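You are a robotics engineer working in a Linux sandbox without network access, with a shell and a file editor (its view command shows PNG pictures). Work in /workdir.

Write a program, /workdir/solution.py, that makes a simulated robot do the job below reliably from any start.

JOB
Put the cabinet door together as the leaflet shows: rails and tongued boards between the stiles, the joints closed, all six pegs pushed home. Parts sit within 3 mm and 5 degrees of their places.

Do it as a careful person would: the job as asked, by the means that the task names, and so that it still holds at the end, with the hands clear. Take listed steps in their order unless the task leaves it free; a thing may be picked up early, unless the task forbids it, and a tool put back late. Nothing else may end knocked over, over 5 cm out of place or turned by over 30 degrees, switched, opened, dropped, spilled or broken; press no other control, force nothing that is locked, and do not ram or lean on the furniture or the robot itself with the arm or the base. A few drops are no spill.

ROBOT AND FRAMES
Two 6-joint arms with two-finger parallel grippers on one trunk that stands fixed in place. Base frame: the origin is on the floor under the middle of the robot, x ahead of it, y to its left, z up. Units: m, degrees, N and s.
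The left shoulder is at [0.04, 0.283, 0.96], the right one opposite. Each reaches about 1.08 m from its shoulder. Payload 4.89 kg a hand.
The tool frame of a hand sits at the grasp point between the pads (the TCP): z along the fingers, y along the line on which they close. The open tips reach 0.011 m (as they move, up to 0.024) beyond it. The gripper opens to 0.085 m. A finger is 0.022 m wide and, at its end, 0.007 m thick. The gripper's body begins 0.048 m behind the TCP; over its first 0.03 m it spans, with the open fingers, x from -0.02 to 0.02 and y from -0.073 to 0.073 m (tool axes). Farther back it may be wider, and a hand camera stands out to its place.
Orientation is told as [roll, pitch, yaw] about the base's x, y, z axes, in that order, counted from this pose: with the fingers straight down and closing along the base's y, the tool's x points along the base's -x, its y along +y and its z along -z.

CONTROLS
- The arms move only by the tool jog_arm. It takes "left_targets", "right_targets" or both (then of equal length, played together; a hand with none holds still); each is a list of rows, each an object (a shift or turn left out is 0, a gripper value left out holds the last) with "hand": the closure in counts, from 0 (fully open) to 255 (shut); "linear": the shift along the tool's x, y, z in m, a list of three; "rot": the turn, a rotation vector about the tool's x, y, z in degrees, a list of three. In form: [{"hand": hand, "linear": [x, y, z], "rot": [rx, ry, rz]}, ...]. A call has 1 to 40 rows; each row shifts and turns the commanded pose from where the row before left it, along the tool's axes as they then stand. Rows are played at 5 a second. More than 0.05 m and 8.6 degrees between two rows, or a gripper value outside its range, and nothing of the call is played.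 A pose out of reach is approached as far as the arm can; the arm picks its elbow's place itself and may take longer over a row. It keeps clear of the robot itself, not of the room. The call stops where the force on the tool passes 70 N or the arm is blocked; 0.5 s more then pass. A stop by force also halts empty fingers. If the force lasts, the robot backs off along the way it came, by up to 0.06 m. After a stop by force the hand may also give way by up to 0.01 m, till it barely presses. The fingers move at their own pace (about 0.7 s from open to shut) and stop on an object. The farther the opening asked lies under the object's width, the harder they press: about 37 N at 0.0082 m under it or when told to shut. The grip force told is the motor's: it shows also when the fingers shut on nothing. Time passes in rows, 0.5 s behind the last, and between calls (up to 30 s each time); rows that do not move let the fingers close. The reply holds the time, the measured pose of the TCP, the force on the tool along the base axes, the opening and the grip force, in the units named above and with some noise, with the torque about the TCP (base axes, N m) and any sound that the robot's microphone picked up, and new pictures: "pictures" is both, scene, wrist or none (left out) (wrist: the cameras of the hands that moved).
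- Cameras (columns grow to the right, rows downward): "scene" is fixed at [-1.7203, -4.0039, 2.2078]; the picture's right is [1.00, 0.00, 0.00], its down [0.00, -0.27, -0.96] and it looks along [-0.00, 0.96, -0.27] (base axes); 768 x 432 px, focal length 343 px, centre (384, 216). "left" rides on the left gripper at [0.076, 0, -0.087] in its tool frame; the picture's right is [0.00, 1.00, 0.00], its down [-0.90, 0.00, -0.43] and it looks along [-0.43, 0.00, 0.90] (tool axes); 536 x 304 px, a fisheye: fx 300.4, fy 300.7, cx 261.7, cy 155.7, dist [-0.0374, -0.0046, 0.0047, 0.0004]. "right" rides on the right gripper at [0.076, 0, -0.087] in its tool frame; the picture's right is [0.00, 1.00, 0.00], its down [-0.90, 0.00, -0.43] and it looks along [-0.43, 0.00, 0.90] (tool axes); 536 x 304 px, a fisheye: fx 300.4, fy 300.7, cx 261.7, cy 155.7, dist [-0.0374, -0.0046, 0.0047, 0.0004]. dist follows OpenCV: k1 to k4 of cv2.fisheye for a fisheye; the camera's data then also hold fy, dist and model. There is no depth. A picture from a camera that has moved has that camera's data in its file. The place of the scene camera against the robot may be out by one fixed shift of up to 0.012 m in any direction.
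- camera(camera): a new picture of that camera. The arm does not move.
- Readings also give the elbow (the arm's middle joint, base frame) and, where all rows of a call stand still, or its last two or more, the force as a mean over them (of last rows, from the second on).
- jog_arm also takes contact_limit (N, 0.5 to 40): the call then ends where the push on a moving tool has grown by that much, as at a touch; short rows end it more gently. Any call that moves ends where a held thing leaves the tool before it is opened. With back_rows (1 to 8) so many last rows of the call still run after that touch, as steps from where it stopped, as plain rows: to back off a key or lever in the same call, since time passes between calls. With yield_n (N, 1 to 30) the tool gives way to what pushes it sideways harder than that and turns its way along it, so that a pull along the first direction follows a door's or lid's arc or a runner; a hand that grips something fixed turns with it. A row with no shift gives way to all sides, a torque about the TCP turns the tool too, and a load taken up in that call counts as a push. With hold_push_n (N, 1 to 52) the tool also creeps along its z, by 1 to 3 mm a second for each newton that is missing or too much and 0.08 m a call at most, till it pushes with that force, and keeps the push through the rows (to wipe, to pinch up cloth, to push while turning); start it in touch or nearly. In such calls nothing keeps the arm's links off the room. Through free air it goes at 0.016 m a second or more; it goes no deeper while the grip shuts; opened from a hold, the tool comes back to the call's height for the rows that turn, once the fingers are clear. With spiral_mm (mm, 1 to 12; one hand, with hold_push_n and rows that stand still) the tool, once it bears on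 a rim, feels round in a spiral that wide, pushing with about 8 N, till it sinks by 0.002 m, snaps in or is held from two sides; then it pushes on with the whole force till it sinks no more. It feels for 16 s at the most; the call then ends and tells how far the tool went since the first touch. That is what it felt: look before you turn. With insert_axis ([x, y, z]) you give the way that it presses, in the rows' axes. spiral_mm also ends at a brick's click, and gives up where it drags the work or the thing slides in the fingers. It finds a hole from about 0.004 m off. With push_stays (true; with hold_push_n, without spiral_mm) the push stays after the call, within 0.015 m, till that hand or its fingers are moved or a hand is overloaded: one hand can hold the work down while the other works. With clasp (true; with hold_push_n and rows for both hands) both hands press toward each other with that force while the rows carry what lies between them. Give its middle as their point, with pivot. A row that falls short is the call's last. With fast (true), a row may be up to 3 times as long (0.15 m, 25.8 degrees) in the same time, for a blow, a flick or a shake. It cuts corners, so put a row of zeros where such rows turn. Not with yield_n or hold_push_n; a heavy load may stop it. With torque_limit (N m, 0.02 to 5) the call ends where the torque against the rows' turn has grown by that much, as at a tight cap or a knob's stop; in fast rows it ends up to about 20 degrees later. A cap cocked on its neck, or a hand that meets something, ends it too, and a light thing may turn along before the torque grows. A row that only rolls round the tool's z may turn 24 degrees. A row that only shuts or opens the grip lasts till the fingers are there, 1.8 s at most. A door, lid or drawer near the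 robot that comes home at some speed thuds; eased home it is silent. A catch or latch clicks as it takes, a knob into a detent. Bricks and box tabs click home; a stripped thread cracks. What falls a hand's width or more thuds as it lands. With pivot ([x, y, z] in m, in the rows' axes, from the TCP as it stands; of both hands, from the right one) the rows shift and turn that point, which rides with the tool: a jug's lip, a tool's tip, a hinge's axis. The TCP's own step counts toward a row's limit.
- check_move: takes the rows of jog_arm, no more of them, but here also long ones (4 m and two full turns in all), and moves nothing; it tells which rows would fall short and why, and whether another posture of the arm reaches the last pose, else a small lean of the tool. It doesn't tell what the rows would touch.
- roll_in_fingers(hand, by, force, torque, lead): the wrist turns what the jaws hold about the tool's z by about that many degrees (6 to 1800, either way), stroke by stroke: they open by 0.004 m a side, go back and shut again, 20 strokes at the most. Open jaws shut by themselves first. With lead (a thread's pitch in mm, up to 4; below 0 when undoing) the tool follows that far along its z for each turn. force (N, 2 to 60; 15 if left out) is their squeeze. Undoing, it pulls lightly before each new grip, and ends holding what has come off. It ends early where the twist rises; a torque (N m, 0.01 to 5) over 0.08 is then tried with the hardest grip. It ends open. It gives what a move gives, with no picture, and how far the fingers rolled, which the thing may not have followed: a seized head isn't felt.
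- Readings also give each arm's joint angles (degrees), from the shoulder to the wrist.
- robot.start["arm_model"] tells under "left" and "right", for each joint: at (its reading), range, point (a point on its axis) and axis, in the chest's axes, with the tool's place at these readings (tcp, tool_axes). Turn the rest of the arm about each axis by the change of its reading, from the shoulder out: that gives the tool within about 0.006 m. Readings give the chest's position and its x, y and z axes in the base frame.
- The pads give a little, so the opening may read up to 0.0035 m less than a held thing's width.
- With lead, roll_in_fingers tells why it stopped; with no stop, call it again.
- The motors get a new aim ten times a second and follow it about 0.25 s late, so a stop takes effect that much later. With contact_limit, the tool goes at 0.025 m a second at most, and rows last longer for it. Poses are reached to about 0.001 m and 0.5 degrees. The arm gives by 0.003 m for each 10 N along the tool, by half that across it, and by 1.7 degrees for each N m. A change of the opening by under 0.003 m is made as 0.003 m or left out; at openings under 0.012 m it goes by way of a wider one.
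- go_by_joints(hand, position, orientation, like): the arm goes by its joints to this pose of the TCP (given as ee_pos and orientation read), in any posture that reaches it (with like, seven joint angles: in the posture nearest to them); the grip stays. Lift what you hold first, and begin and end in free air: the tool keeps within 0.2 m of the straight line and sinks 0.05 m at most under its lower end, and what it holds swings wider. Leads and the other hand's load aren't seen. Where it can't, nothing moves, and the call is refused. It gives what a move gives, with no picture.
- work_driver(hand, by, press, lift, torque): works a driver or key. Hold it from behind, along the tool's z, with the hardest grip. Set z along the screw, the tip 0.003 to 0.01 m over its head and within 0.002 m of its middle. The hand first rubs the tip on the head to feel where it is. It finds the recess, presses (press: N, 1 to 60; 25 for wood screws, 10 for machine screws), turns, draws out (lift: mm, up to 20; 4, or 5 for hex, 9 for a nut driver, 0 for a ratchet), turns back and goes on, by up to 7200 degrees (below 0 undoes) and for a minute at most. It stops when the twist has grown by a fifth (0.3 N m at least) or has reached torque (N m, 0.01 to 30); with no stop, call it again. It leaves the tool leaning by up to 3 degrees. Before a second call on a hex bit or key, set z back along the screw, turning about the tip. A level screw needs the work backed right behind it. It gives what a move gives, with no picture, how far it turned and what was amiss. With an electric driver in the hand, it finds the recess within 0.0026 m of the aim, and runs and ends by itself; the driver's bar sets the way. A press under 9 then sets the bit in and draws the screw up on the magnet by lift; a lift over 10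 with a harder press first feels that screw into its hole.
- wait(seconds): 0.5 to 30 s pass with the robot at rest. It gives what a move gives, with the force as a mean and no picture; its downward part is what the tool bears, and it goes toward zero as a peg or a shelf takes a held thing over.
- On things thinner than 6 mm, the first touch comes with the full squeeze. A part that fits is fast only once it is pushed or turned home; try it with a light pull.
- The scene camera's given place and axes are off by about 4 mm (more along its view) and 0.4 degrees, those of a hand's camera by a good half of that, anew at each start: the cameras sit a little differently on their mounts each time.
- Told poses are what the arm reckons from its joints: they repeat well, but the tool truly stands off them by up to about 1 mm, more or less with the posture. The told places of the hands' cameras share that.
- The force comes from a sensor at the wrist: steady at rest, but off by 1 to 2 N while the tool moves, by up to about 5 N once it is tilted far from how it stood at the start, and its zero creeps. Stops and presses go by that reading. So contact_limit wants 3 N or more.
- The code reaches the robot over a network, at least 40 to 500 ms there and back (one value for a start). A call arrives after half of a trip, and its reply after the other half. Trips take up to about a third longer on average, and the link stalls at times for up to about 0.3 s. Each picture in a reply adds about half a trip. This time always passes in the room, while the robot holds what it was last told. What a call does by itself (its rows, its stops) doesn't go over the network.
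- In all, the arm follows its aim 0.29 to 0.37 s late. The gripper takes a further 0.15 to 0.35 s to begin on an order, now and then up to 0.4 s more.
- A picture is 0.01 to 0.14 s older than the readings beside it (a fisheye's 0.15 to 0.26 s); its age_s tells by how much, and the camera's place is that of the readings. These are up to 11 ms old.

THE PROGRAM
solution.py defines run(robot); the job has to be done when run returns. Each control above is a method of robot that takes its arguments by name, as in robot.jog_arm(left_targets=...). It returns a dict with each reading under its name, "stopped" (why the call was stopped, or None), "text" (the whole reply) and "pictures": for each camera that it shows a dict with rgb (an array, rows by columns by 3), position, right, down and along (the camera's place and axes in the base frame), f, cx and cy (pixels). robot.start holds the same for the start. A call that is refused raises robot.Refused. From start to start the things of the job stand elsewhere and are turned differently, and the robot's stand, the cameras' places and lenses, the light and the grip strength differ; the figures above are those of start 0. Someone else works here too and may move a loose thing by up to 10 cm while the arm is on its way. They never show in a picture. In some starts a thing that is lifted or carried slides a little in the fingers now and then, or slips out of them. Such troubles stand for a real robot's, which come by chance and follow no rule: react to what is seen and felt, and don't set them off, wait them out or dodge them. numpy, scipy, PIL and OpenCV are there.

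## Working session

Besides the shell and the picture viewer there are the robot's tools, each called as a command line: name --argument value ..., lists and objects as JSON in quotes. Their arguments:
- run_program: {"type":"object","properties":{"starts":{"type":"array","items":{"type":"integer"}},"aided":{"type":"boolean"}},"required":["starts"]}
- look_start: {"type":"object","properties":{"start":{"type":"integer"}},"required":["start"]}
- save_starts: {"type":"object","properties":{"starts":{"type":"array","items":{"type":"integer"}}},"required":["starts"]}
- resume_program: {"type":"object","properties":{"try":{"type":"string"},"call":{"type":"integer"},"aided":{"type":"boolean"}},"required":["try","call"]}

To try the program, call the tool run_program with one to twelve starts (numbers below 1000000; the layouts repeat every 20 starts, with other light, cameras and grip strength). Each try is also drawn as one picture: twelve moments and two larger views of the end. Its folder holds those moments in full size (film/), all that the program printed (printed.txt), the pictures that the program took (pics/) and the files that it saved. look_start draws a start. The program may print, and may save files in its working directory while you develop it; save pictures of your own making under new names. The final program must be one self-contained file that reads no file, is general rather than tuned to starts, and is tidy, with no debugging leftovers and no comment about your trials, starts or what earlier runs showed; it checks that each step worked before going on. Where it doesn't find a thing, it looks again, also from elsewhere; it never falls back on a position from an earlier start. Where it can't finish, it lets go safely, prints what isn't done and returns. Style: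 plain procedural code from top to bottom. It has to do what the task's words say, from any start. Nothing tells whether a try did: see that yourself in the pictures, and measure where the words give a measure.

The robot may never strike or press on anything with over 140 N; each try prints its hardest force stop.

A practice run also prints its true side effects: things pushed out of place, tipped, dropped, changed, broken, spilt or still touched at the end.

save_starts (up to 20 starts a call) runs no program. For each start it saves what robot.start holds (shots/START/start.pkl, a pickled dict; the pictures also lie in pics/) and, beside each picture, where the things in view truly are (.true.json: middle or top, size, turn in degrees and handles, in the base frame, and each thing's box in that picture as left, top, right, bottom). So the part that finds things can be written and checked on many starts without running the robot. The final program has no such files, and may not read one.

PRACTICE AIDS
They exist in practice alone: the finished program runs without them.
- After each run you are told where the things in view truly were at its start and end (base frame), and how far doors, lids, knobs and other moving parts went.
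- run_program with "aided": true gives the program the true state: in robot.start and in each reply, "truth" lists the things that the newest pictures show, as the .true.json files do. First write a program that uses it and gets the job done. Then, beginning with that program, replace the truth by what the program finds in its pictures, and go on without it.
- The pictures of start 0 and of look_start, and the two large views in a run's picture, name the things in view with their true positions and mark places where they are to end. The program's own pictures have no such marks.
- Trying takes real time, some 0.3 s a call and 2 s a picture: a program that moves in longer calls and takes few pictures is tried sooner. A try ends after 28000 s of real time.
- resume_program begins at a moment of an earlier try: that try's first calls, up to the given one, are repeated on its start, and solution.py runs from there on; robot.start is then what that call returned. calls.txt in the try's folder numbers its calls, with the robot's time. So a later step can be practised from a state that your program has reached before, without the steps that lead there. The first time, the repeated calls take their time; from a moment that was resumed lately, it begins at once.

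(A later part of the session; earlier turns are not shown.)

run_program --starts '[0]' --aided true

```text
start 0: the program ran to its end; ended at 63 s after 39 calls; force stops 0; side effects: none; picture: runs/003_start0/film.png
truly, at the start (base frame, m): plain door stile middle [0.88, -0.103, 0.751], turned 120.0 degrees; knobbed door stile middle [0.683, -0.067, 0.764], turned -87.0 degrees; door rail middle [0.935, 0.172, 0.751], turned -89.0 degrees; door rail middle [0.847, 0.244, 0.751], turned -92.0 degrees; door rail middle [0.83, 0.314, 0.751], turned -92.0 degrees; tongued board middle [0.742, -0.325, 0.749], turned -89.0 degrees; tongued board middle [0.753, -0.444, 0.749], turned -91.0 degrees; tongued board middle [0.912, -0.329, 0.749], turned -94.0 degrees; tongued board middle [0.938, -0.42, 0.749], turned -88.0 degrees; door peg middle [0.671, 0.358, 0.768], turned -87.0 degrees; door peg middle [0.673, 0.32, 0.768], turned -87.0 degrees; door peg middle [0.674, 0.282, 0.768], turned -87.0 degrees; door peg middle [0.676, 0.244, 0.768], turned -87.0 degrees; door peg middle [0.678, 0.207, 0.768], turned -87.0 degrees; door peg middle [0.68, 0.169, 0.768], turned -87.0 degrees; peg block middle [0.675, 0.263, 0.75], turned -87.0 degrees
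truly, at the end (base frame, m): plain door stile middle [0.88, -0.103, 0.751], turned 120.0 degrees; knobbed door stile middle [0.683, -0.067, 0.764], turned -87.0 degrees; door rail middle [0.935, 0.172, 0.751], turned -89.0 degrees; door rail middle [0.847, 0.244, 0.751], turned -92.0 degrees; door rail middle [0.83, 0.314, 0.751], turned -92.0 degrees; tongued board middle [0.742, -0.325, 0.749], turned -89.0 degrees; tongued board middle [0.753, -0.444, 0.749], turned -91.0 degrees; tongued board middle [0.912, -0.329, 0.749], turned -94.0 degrees; tongued board middle [0.938, -0.42, 0.749], turned -88.0 degrees; door peg middle [0.671, 0.358, 0.768], turned -87.0 degrees; door peg middle [0.673, 0.32, 0.768], turned -87.0 degrees; door peg middle [0.674, 0.282, 0.768], turned -87.0 degrees; door peg middle [0.676, 0.244, 0.768], turned -87.0 degrees; door peg middle [0.678, 0.207, 0.768], turned -87.0 degrees; door peg middle [0.68, 0.169, 0.768], turned -87.0 degrees; peg block middle [0.675, 0.263, 0.75], turned -87.0 degrees
5, 22.7, 0.0, 99.6, 155.9, 100.9, 16.4]
right_elbow: [0.2121, -0.359, 1.352]
right joints allow a turn about the tool's z of: [160.0, -190.0]
chest position: [0.0001, 0.0001, 0.9602]
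chest axes: [[1.0, 0.0001, 0.0001], [-0.0001, 1.0, 0.0], [-0.0001, 0.0, 1.0]]
taken
dict_keys(['stopped', 'text', 'taken', 'truth', 'pictures'])
right -> [ 0.9 -0.1  1. ] got [0.9002, -0.0995, 0.9995] [-0.1, -34.9, 0.2] [-0.6, -0.2, -0.2] 0.0853 None 4.5
right -> [ 0.95 -0.1   1.  ] got [0.9485, -0.1001, 0.999] [-0.2, -15.3, 0.2] [-0.3, -0.2, 0.2] 0.0853 None 6.6
right -> [ 0.8 -0.1  1. ] got [0.9486, -0.1001, 0.9994] [-0.2, -15.3, 0.2] [0.0, 0.0, 0.3] 0.0853 None 8.1
right -> [ 0.7725 -0.325   0.8391] got [0.7723, -0.3245, 0.8398] [0.0, 24.9, 0.0] [0.4, 0.5, 0.7] 0.0853 None 11.2
right -> [ 0.7449 -0.325   0.8165] got [0.7449, -0.3246, 0.8164] [-0.1, 0.3, 0.0] [0.4, 0.2, 0.6] 0.0853 None 13.3
right -> [ 0.67   -0.325   0.8135] got [0.67, -0.3256, 0.813] [0.0, -20.1, 0.0] [-0.3, 0.2, -0.1] 0.0853 None 15.2
right -> [ 0.742  -0.3524  0.8302] got [0.7418, -0.3524, 0.8301] [0.0, -15.3, 89.9] [-0.2, 0.0, -0.5] 0.0853 None 18.9
right -> [ 0.742  -0.2976  0.8302] got [0.7422, -0.2976, 0.8302] [-0.1, -15.0, -89.8] [0.6, 0.0, 0.5] 0.0853 None 24.8
right -> [ 0.7131 -0.067   0.8891] got [0.7131, -0.0663, 0.8885] [-0.1, 24.8, -0.3] [1.1, -0.2, 0.2] 0.0853 None 28.7
right -> [ 0.6273 -0.067   0.8486] got [0.6273, -0.0673, 0.8495] [0.2, -19.8, 0.1] [-0.2, -0.4, 0.5] 0.0853 None 31.2
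right -> [ 0.7378 -0.0767  0.8486] got [0.7371, -0.0766, 0.8486] [0.3, -19.8, 170.0] [0.3, -0.2, 0.2] 0.0853 None 36.9
right -> [ 0.6927 -0.2548  0.8486] got [0.6928, -0.2548, 0.8483] [0.0, -20.1, 100.0] [-0.2, -0.3, -0.1] 0.0853 None 39.9
right -> [ 0.8318 -0.1308  0.8486] got [0.8324, -0.1311, 0.8484] [0.1, -20.1, 29.9] [-0.5, -0.3, -0.1] 0.0853 None 43.1
right -> [ 0.55 -0.4   1.  ] got [0.5492, -0.4003, 1.0001] [-0.1, -0.3, 0.1] [0.2, -0.1, 0.5] 0.0853 None 46.6
left -> [0.8605 0.314  0.8391] got [0.8579, 0.3144, 0.838] [0.2, 24.5, -0.1] [0.7, -0.6, 1.3] 0.0853 None 50.3
left -> [0.7326 0.314  0.8402] got [0.735, 0.3136, 0.8423] [-0.2, -14.5, 0.2] [0.3, 0.3, -0.3] 0.0853 None 52.8
left -> [0.83   0.3479 0.8378] got [0.83, 0.348, 0.8372] [0.0, -14.9, -90.2] [0.1, 0.0, 0.6] 0.0853 None 56.5
left -> [0.665  0.263  0.8536] got [0.665, 0.262, 0.8548] [-0.1, -0.2, 0.1] [0.4, 0.1, -0.2] 0.0853 None 60.2
left -> [0.7055 0.263  0.8491] got [0.7061, 0.2628, 0.8482] [0.0, 25.3, 0.0] [-0.6, 0.3, 0.8] 0.0853 None 62.3
```

```bash
cd /workdir; ls runs/003_start0 runs/003_start0/pics | head -80; head -50 runs/003_start0/printed.txt; cat runs/003_start0/calls.txt | head -20; cat > dev/mont.py <<'E'
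import sys, cv2, numpy as np
# usage: mont.py out cols scale rot files...
out,cols,sc,rot=sys.argv[1],int(sys.argv[2]),float(sys.argv[3]),int(sys.argv[4])
ims=[]
for f in sys.argv[5:]:
    im=cv2.imread(f)
    if rot: im=im[::-1,::-1].copy()
    im=cv2.resize(im,None,fx=sc,fy=sc,interpolation=cv2.INTER_CUBIC if sc>1 else cv2.INTER_AREA)
    cv2.putText(im,f.split('/')[-1],(3,14),0,0.45,(0,255,255),1)
    ims.append(im)
h=max(i.shape[0] for i in ims); w=max(i.shape[1] for i in ims)
rows=(len(ims)+cols-1)//cols
o=np.zeros((h*rows,w*cols,3),np.uint8)
for k,im in enumerate(ims): o[(k//cols)*h:(k//cols)*h+im.shape[0],(k%cols)*w:(k%cols)*w+im.shape[1]]=im
cv2.imwrite(out,o)
E
python3 dev/mont.py dev/m.png 2 1.5 1 $(ls runs/003_start0/pics/*right.png | head -5 | tail -4)
```

```text
runs/003_start0:
a0.pkl
a1.pkl
a2.pkl
a3.pkl
b0.pkl
b1.pkl
b2.pkl
b3.pkl
b4.pkl
b5.pkl
b6.pkl
b7.pkl
b8.pkl
b9.pkl
c0.pkl
c1.pkl
c2.pkl
c3.pkl
c4.pkl
calls.txt
film
film.png
pics
printed.txt
solution.py

runs/003_start0/pics:
000_left.json
000_left.png
000_right.json
000_right.png
000_scene.json
000_scene.png
002_right.json
002_right.png
004_right.json
004_right.png
007_right.json
007_right.png
009_right.json
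009_right.png
011_right.json
011_right.png
014_right.json
014_right.png
016_right.json
016_right.png
019_right.json
019_right.png
022_right.json
022_right.png
024_right.json
024_right.png
027_right.json
027_right.png
030_right.json
030_right.png
032_right.json
032_right.png
035_right.json
035_right.png
039_left.json
039_left.png
041_left.json
041_left.png
044_left.json
044_left.png
046_left.json
046_left.png
049_left.json
049_left.png
dict_keys(['stopped', 'text', 'time', 'left_ee_pos', 'left_orientation', 'left_contact_force', 'left_moment', 'left_gripper_width', 'left_gripper_force', 'left_joint angles', 'left_elbow', 'right_ee_pos', 'right_orientation', 'right_contact_force', 'right_moment', 'right_gripper_width', 'right_gripper_force', 'right_joint angles', 'right_elbow', 'chest position', 'chest axes', 'truth', 'pictures', 'arm_model'])
['Refused', 'start']
right -> [ 0.7 -0.1  1. ] got [0.6998, -0.0998, 1.0001] [0.3, -35.1, -0.3] [-0.8, -0.4, 0.2] 0.0853 None 2.0
time: 2.0
left_ee_pos: [0.5163, 0.2201, 1.0201]
left_orientation: [0.1, -0.1, 0.0]
left_contact_force: [0.2, 0.5, 0.1]
left_moment: [-0.08, 0.03, 0.01]
left_gripper_width: 0.0853
left_gripper_force: 0.0
left_joint angles: [8.1, 1.0, 0.0, 107.3, 108.3, 90.1, 8.2]
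left_elbow: [0.066, 0.412, 1.385]
right_ee_pos: [0.6998, -0.0998, 1.0001]
right_orientation: [0.3, -35.1, -0.3]
right_contact_force: [-0.8, -0.4, 0.2]
right_moment: [0.02, -0.08, 0.05]
right_gripper_width: 0.0853
right_gripper_force: 0.0
right_joint angles: [19.5, 22.7, 0.0, 99.6, 155.9, 100.9, 16.4]
right_elbow: [0.2121, -0.359, 1.352]
right joints allow a turn about the tool's z of: [160.0, -190.0]
chest position: [0.0001, 0.0001, 0.9602]
chest axes: [[1.0, 0.0001, 0.0001], [-0.0001, 1.0, 0.0], [-0.0001, 0.0, 1.0]]
taken
dict_keys(['stopped', 'text', 'taken', 'truth', 'pictures'])
right -> [ 0.9 -0.1  1. ] got [0.9002, -0.0995, 0.9995] [-0.1, -34.9, 0.2] [-0.6, -0.2, -0.2] 0.0853 None 4.5
right -> [ 0.95 -0.1   1.  ] got [0.9485, -0.1001, 0.999] [-0.2, -15.3, 0.2] [-0.3, -0.2, 0.2] 0.0853 None 6.6
right -> [ 0.8 -0.1  1. ] got [0.9486, -0.1001, 0.9994] [-0.2, -15.3, 0.2] [0.0, 0.0, 0.3] 0.0853 None 8.1
right -> [ 0.7725 -0.325   0.8391] got [0.7723, -0.3245, 0.8398] [0.0, 24.9, 0.0] [0.4, 0.5, 0.7] 0.0853 None 11.2
right -> [ 0.7449 -0.325   0.8165] got [0.7449, -0.3246, 0.8164] [-0.1, 0.3, 0.0] [0.4, 0.2, 0.6] 0.0853 None 13.3
right -> [ 0.67   -0.325   0.8135] got [0.67, -0.3256, 0.813] [0.0, -20.1, 0.0] [-0.3, 0.2, -0.1] 0.0853 None 15.2
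right -> [ 0.742  -0.3524  0.8302] got [0.7418, -0.3524, 0.8301] [0.0, -15.3, 89.9] [-0.2, 0.0, -0.5] 0.0853 None 18.9
right -> [ 0.742  -0.2976  0.8302] got [0.7422, -0.2976, 0.8302] [-0.1, -15.0, -89.8] [0.6, 0.0, 0.5] 0.0853 None 24.8
right -> [ 0.7131 -0.067   0.8891] got [0.7131, -0.0663, 0.8885] [-0.1, 24.8, -0.3] [1.1, -0.2, 0.2] 0.0853 None 28.7
right -> [ 0.6273 -0.067   0.8486] got [0.6273, -0.0673, 0.8495] [0.2, -19.8, 0.1] [-0.2, -0.4, 0.5] 0.0853 None 31.2
right -> [ 0.7378 -0.0767  0.8486] got [0.7371, -0.0766, 0.8486] [0.3, -19.8, 170.0] [0.3, -0.2, 0.2] 0.0853 None 36.9
right -> [ 0.6927 -0.2548  0.8486] got [0.6928, -0.2548, 0.8483] [0.0, -20.1, 100.0] [-0.2, -0.3, -0.1] 0.0853 None 39.9
right -> [ 0.8318 -0.1308  0.8486] got [0.8324, -0.1311, 0.8484] [0.1, -20.1, 29.9] [-0.5, -0.3, -0.1] 0.0853 None 43.1
right -> [ 0.55 -0.4   1.  ] got [0.5492, -0.4003, 1.0001] [-0.1, -0.3, 0.1] [0.2, -0.1, 0.5] 0.0853 None 46.6
left -> [0.8605 0.314  0.8391] got [0.8579, 0.3144, 0.838] [0.2, 24.5, -0.1] [0.7, -0.6, 1.3] 0.0853 None 50.3
left -> [0.7326 0.314  0.8402] got [0.735, 0.3136, 0.8423] [-0.2, -14.5, 0.2] [0.3, 0.3, -0.3] 0.0853 None 52.8
left -> [0.83   0.3479 0.8378] got [0.83, 0.348, 0.8372] [0.0, -14.9, -90.2] [0.1, 0.0, 0.6] 0.0853 None 56.5
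left -> [0.665  0.263  0.8536] got [0.665, 0.262, 0.8548] [-0.1, -0.2, 0.1] [0.4, 0.1, -0.2] 0.0853 None 60.2
left -> [0.7055 0.263  0.8491] got [0.7061, 0.2628, 0.8482] [0.0, 25.3, 0.0] [-0.6, 0.3, 0.8] 0.0853 None 62.3
1 2.0 s jog_arm
2 2.2 s camera
3 4.5 s jog_arm
4 4.7 s camera
5 6.6 s jog_arm
6 6.9 s camera
7 8.1 s jog_arm
8 8.3 s camera
9 11.2 s jog_arm
10 11.5 s camera
11 13.3 s jog_arm
12 13.6 s camera
13 15.2 s jog_arm
14 15.4 s camera
15 18.9 s jog_arm
16 19.1 s camera
17 24.8 s jog_arm
18 25.0 s camera
19 28.7 s jog_arm
20 28.9 s camera
```

View /workdir/dev/m.png

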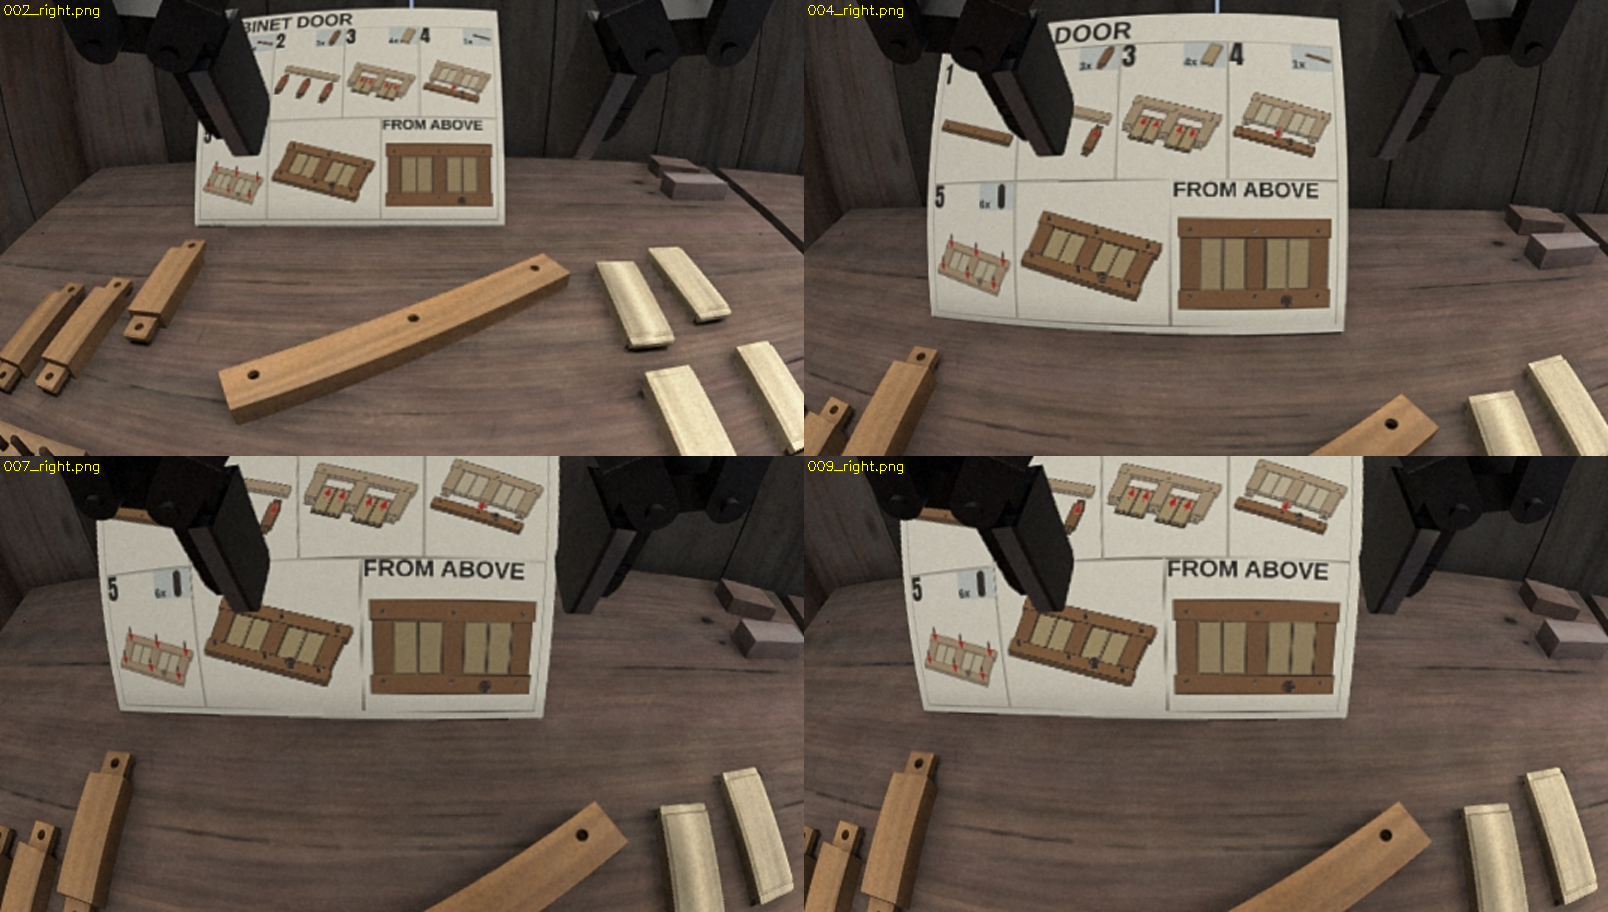

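```bash
cd /workdir; P=runs/003_start0/pics; python3 dev/mont.py dev/m.png 2 1.5 1 $P/011_right.png $P/014_right.png $P/016_right.png $P/019_right.png $P/022_right.png $P/024_right.png; python3 dev/mont.py dev/m2.png 2 1.5 1 $P/027_right.png $P/030_right.png $P/032_right.png $P/035_right.png $P/039_left.png $P/041_left.png $P/044_left.png $P/046_left.png
```

```text
(no output)
```

View /workdir/dev/m.png

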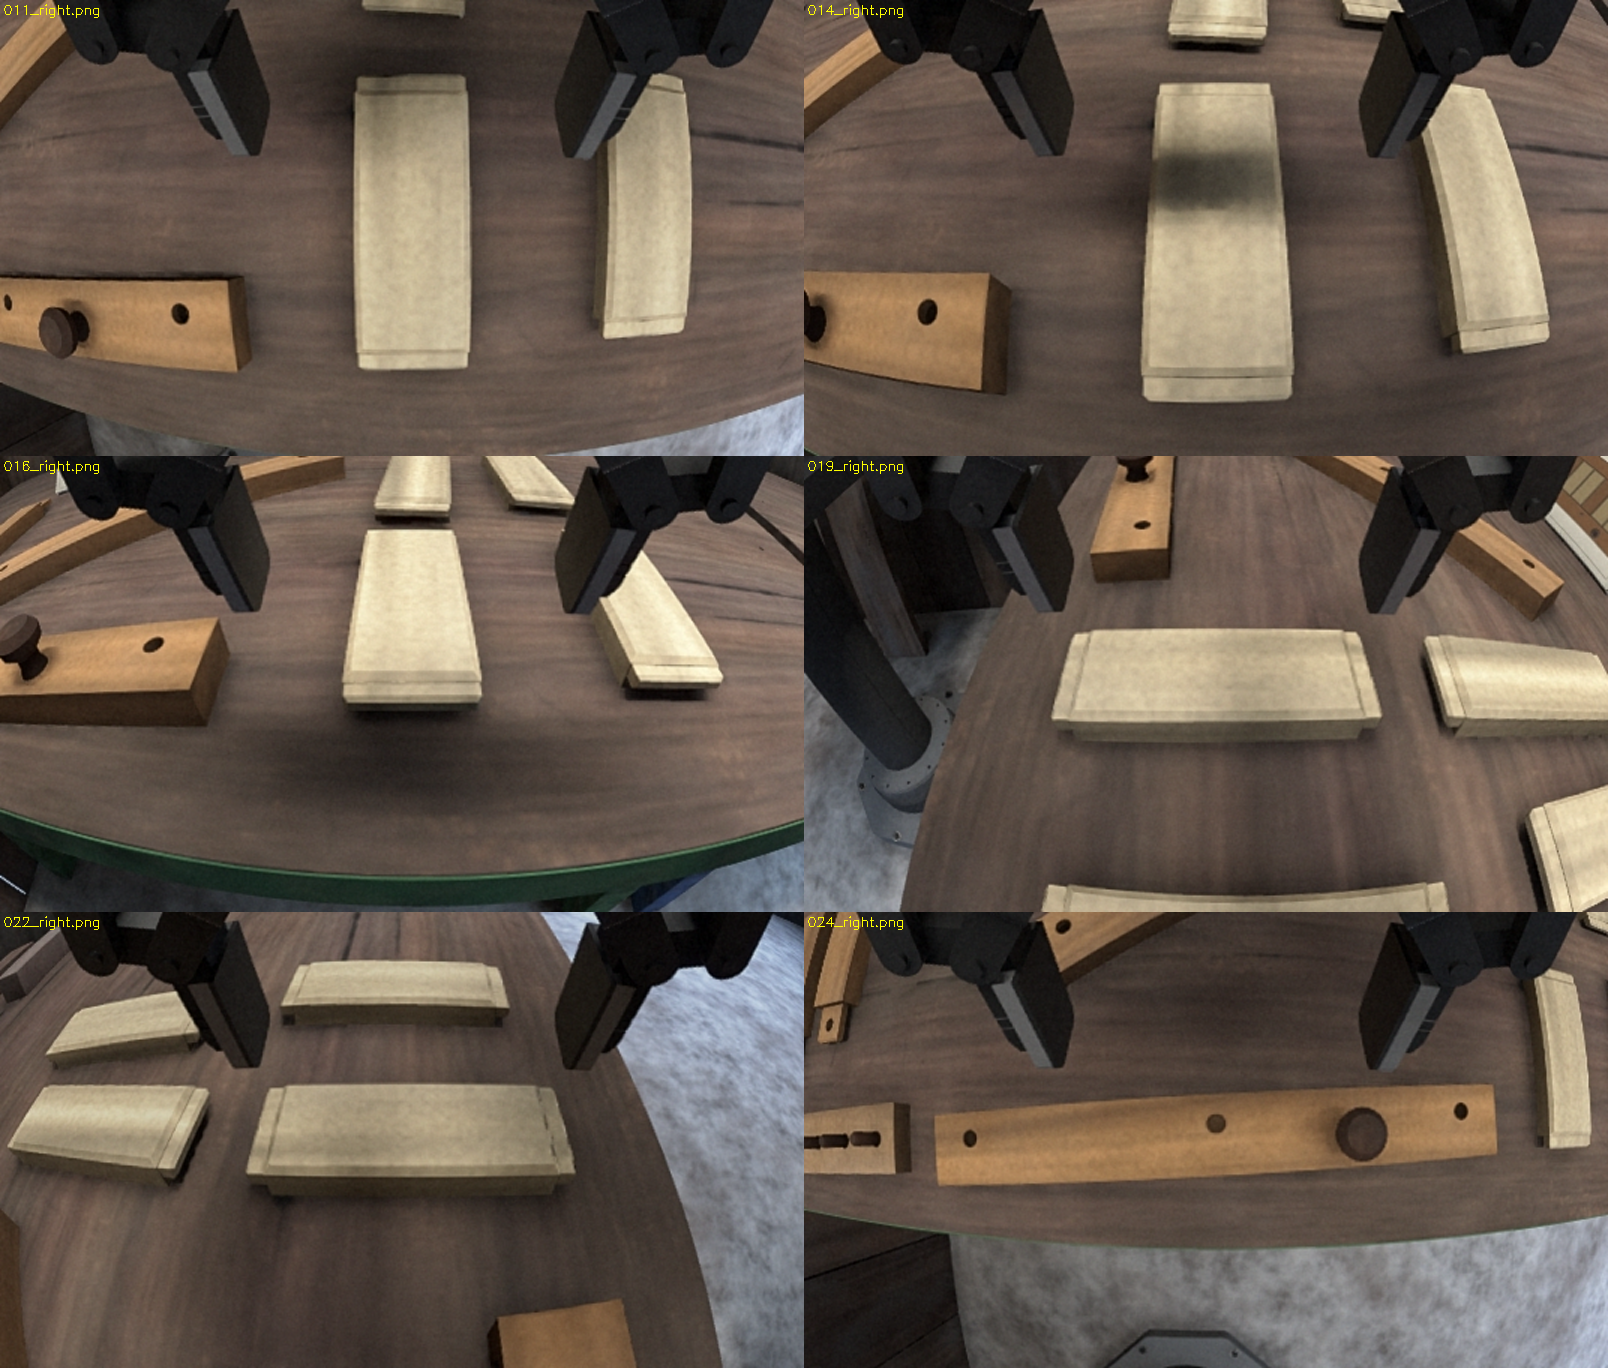

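View /workdir/dev/m2.png

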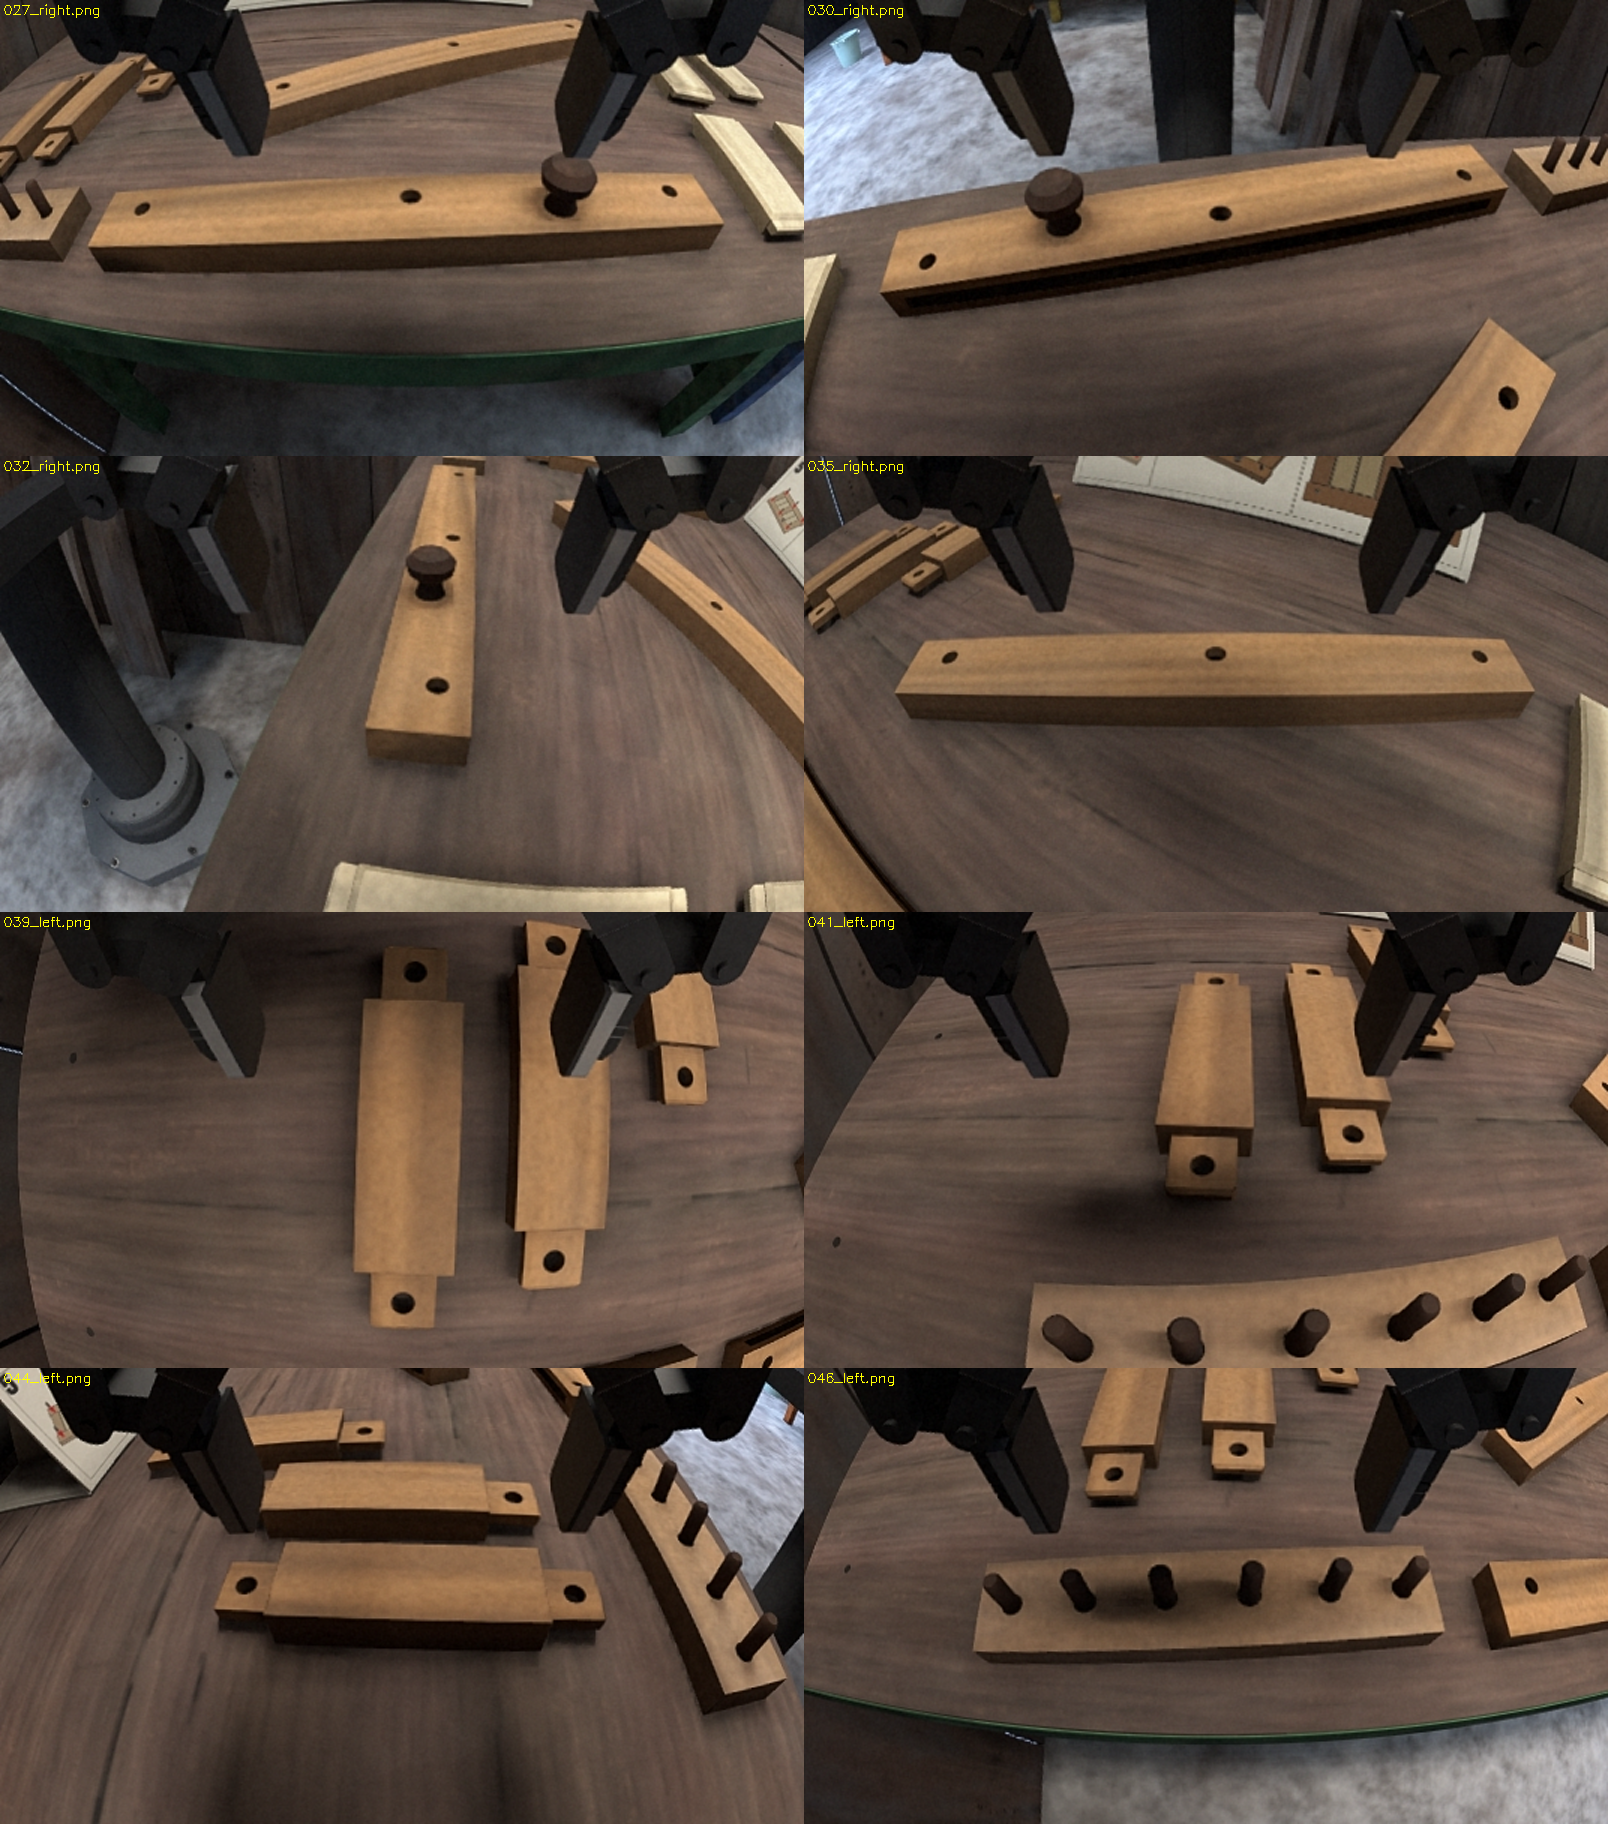

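```bash
cd /workdir; python3 - <<'E'
import cv2,numpy as np
P='runs/003_start0/pics/'
def g(f,box,sc,gam=0.5):
    im=cv2.imread(P+f)[::-1,::-1].astype(np.float32)/255
    im=im[box[1]:box[3],box[0]:box[2]]**gam
    return cv2.resize((im*255).astype(np.uint8),None,fx=sc,fy=sc,interpolation=cv2.INTER_CUBIC)
a=g('030_right.png',(40,90,480,220),3.5,0.4)
b=g('016_right.png',(200,120,340,190),5.5)
c=g('041_left.png',(220,120,400,200),4.2)
d=g('019_right.png',(150,100,400,200),3)
e=g('044_left.png',(130,100,410,200),2.7)
o=np.zeros((1200,1560,3),np.uint8)
o[:a.shape[0],:a.shape[1]]=a
o[460:460+b.shape[0],:b.shape[1]]=b
o[460:460+c.shape[0],780:780+c.shape[1]]=c
o[860:860+d.shape[0],:d.shape[1]]=d
o[860:860+e.shape[0],780:780+e.shape[1]]=e
cv2.imwrite('dev/m.png',o)
E
python3 dev/mont.py dev/m2.png 2 1 0 shots/18/pics/000_scene.png shots/12/pics/000_scene.png shots/18/pics/000_left.png shots/18/pics/000_right.png
```

```text
(no output)
```

View /workdir/dev/m.png

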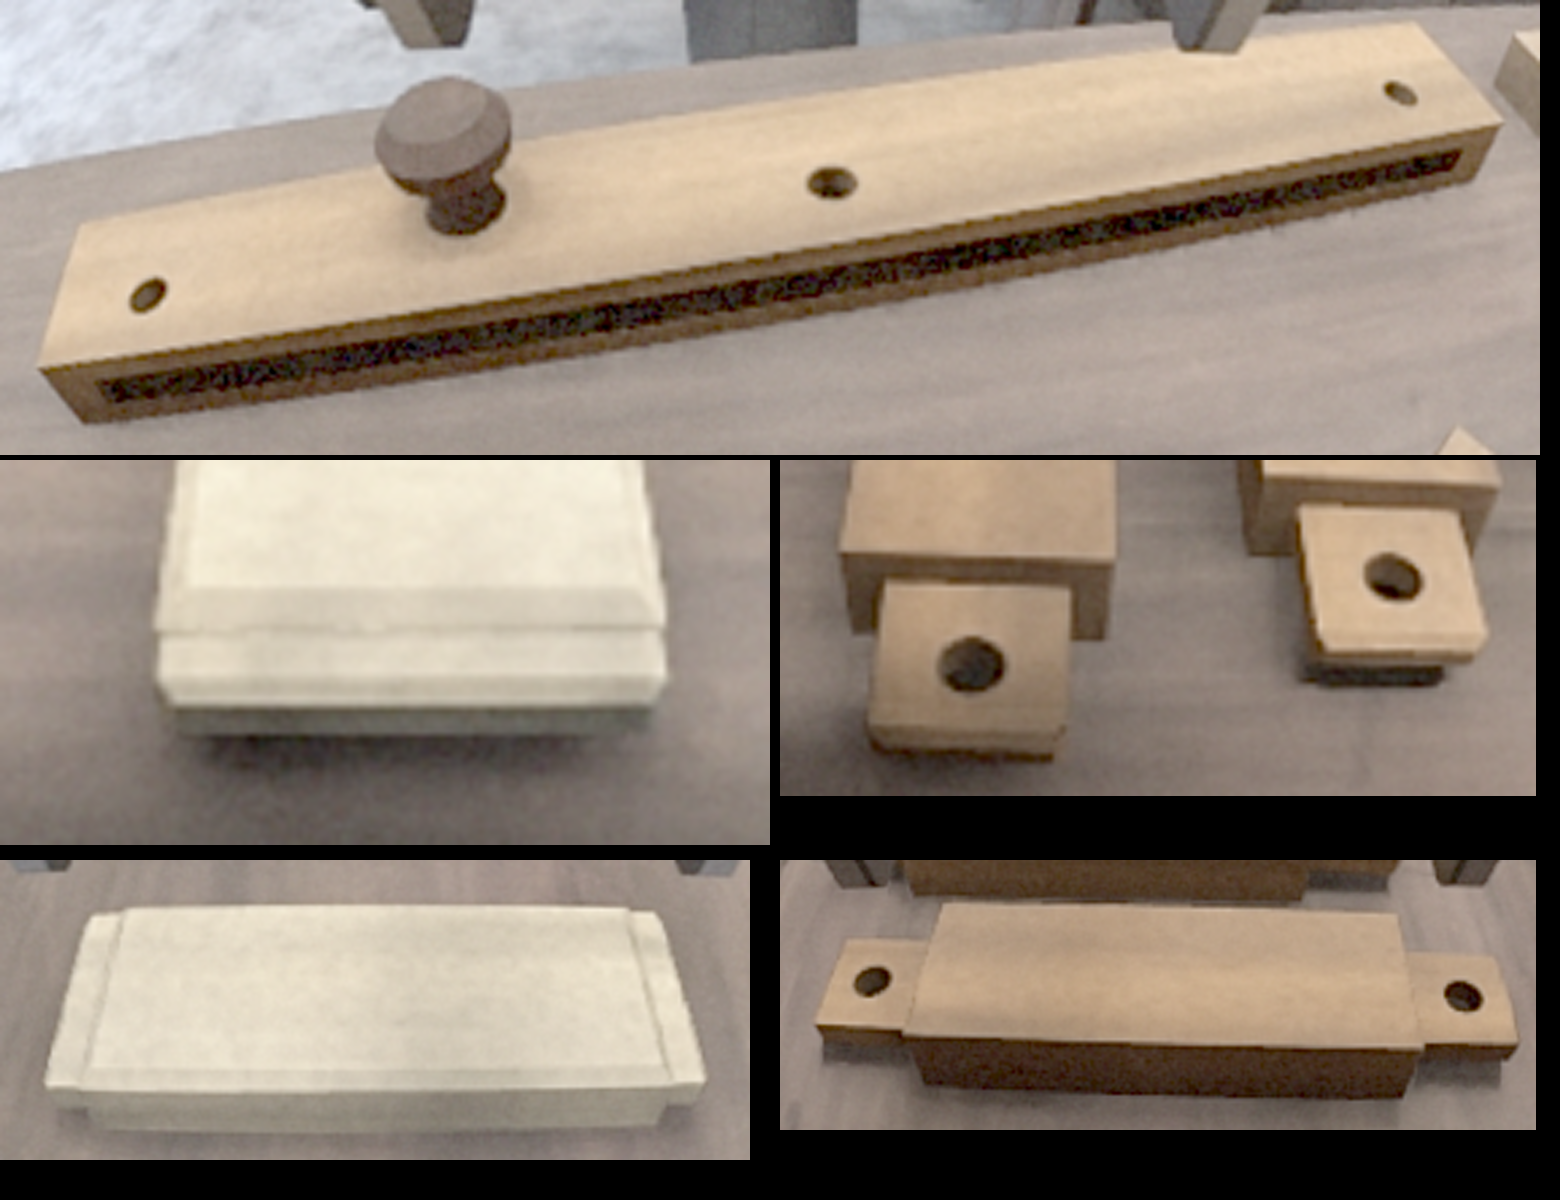

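View /workdir/dev/m2.png

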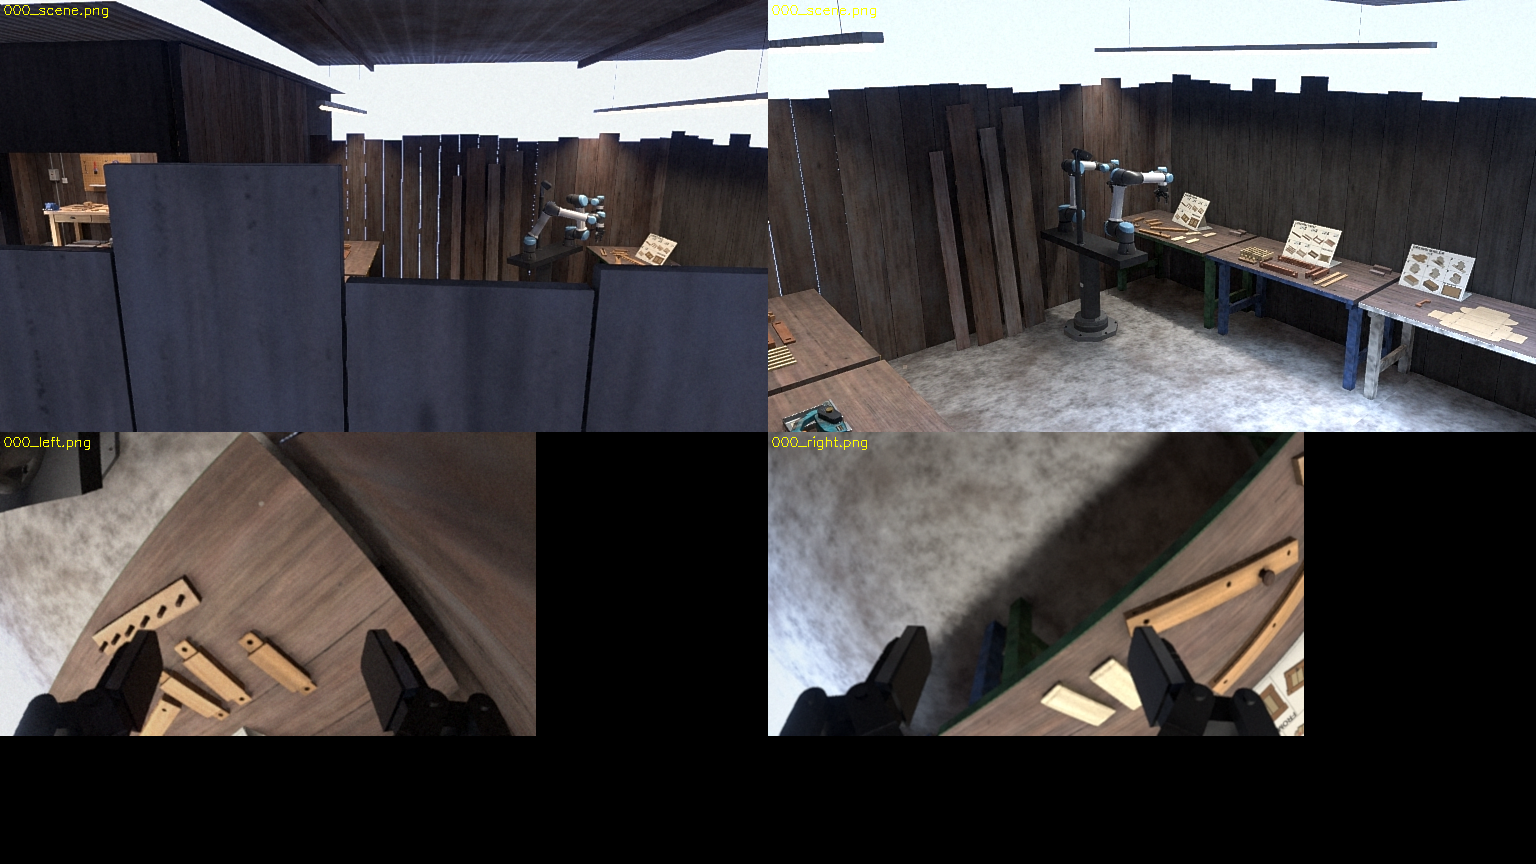

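```bash
cd /workdir; cat > dev/cam0.py <<'E'
import numpy as np, cv2, pickle
def project(c,P):
    d=np.asarray(P)-c['position']
    x=d@c['right'];y=d@c['down'];z=d@c['along']
    r=np.hypot(x,y)+1e-12;t=np.arctan2(r,z);k=c['dist']
    td=t*(1+k[0]*t**2+k[1]*t**4+k[2]*t**6+k[3]*t**8)
    return np.stack([c['f']*td*x/r+c['cx'],c['fy']*td*y/r+c['cy']],-1)
def ortho(c,ctr,yaw,z,L,W,res=0.00025):
    a=np.radians(yaw);ex=np.array([np.cos(a),np.sin(a),0]);ey=np.array([-np.sin(a),np.cos(a),0])
    xs=np.arange(-L/2,L/2,res);ys=np.arange(W/2,-W/2,-res)
    P=np.array([ctr[0],ctr[1],z])+xs[None,:,None]*ex+ys[:,None,None]*ey
    uv=project(c,P).astype(np.float32)
    im=cv2.remap(c['rgb'],uv[...,0],uv[...,1],cv2.INTER_CUBIC)[...,::-1].copy()
    for x in np.arange(-int(L*50),int(L*50)+1):
        u=int(round((x*0.01+L/2)/res)); cv2.line(im,(u,0),(u,14 if x%5==0 else 6),(0,255,255),1)
    for y in np.arange(-int(W*50),int(W*50)+1):
        v=int(round((W/2-y*0.01)/res)); cv2.line(im,(0,v),(14 if y==0 else 6,v),(0,255,255),1)
    return im
E
python3 - <<'E'
import sys; sys.path.insert(0,'dev')
from cam0 import *
L=lambda n,h='right': pickle.load(open(f'runs/003_start0/{n}.pkl','rb'))['pictures'][h]
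ims=[ortho(L('b5'),(0.683,-0.067),-87,0.762,0.39,0.07),ortho(L('b9'),(0.88,-0.103),120,0.762,0.39,0.07),ortho(L('c0','left'),(0.83,0.314),-2,0.762,0.39,0.06),ortho(L('c0','left'),(0.83,0.314),-2,0.755,0.39,0.06),ortho(L('b0'),(0.742,-0.325),1,0.756,0.39,0.07),ortho(L('c4','left'),(0.675,0.263),-87,0.76,0.39,0.07)]
cv2.imwrite('dev/m.png',np.vstack(ims))
E
```

```text
(no output)
```

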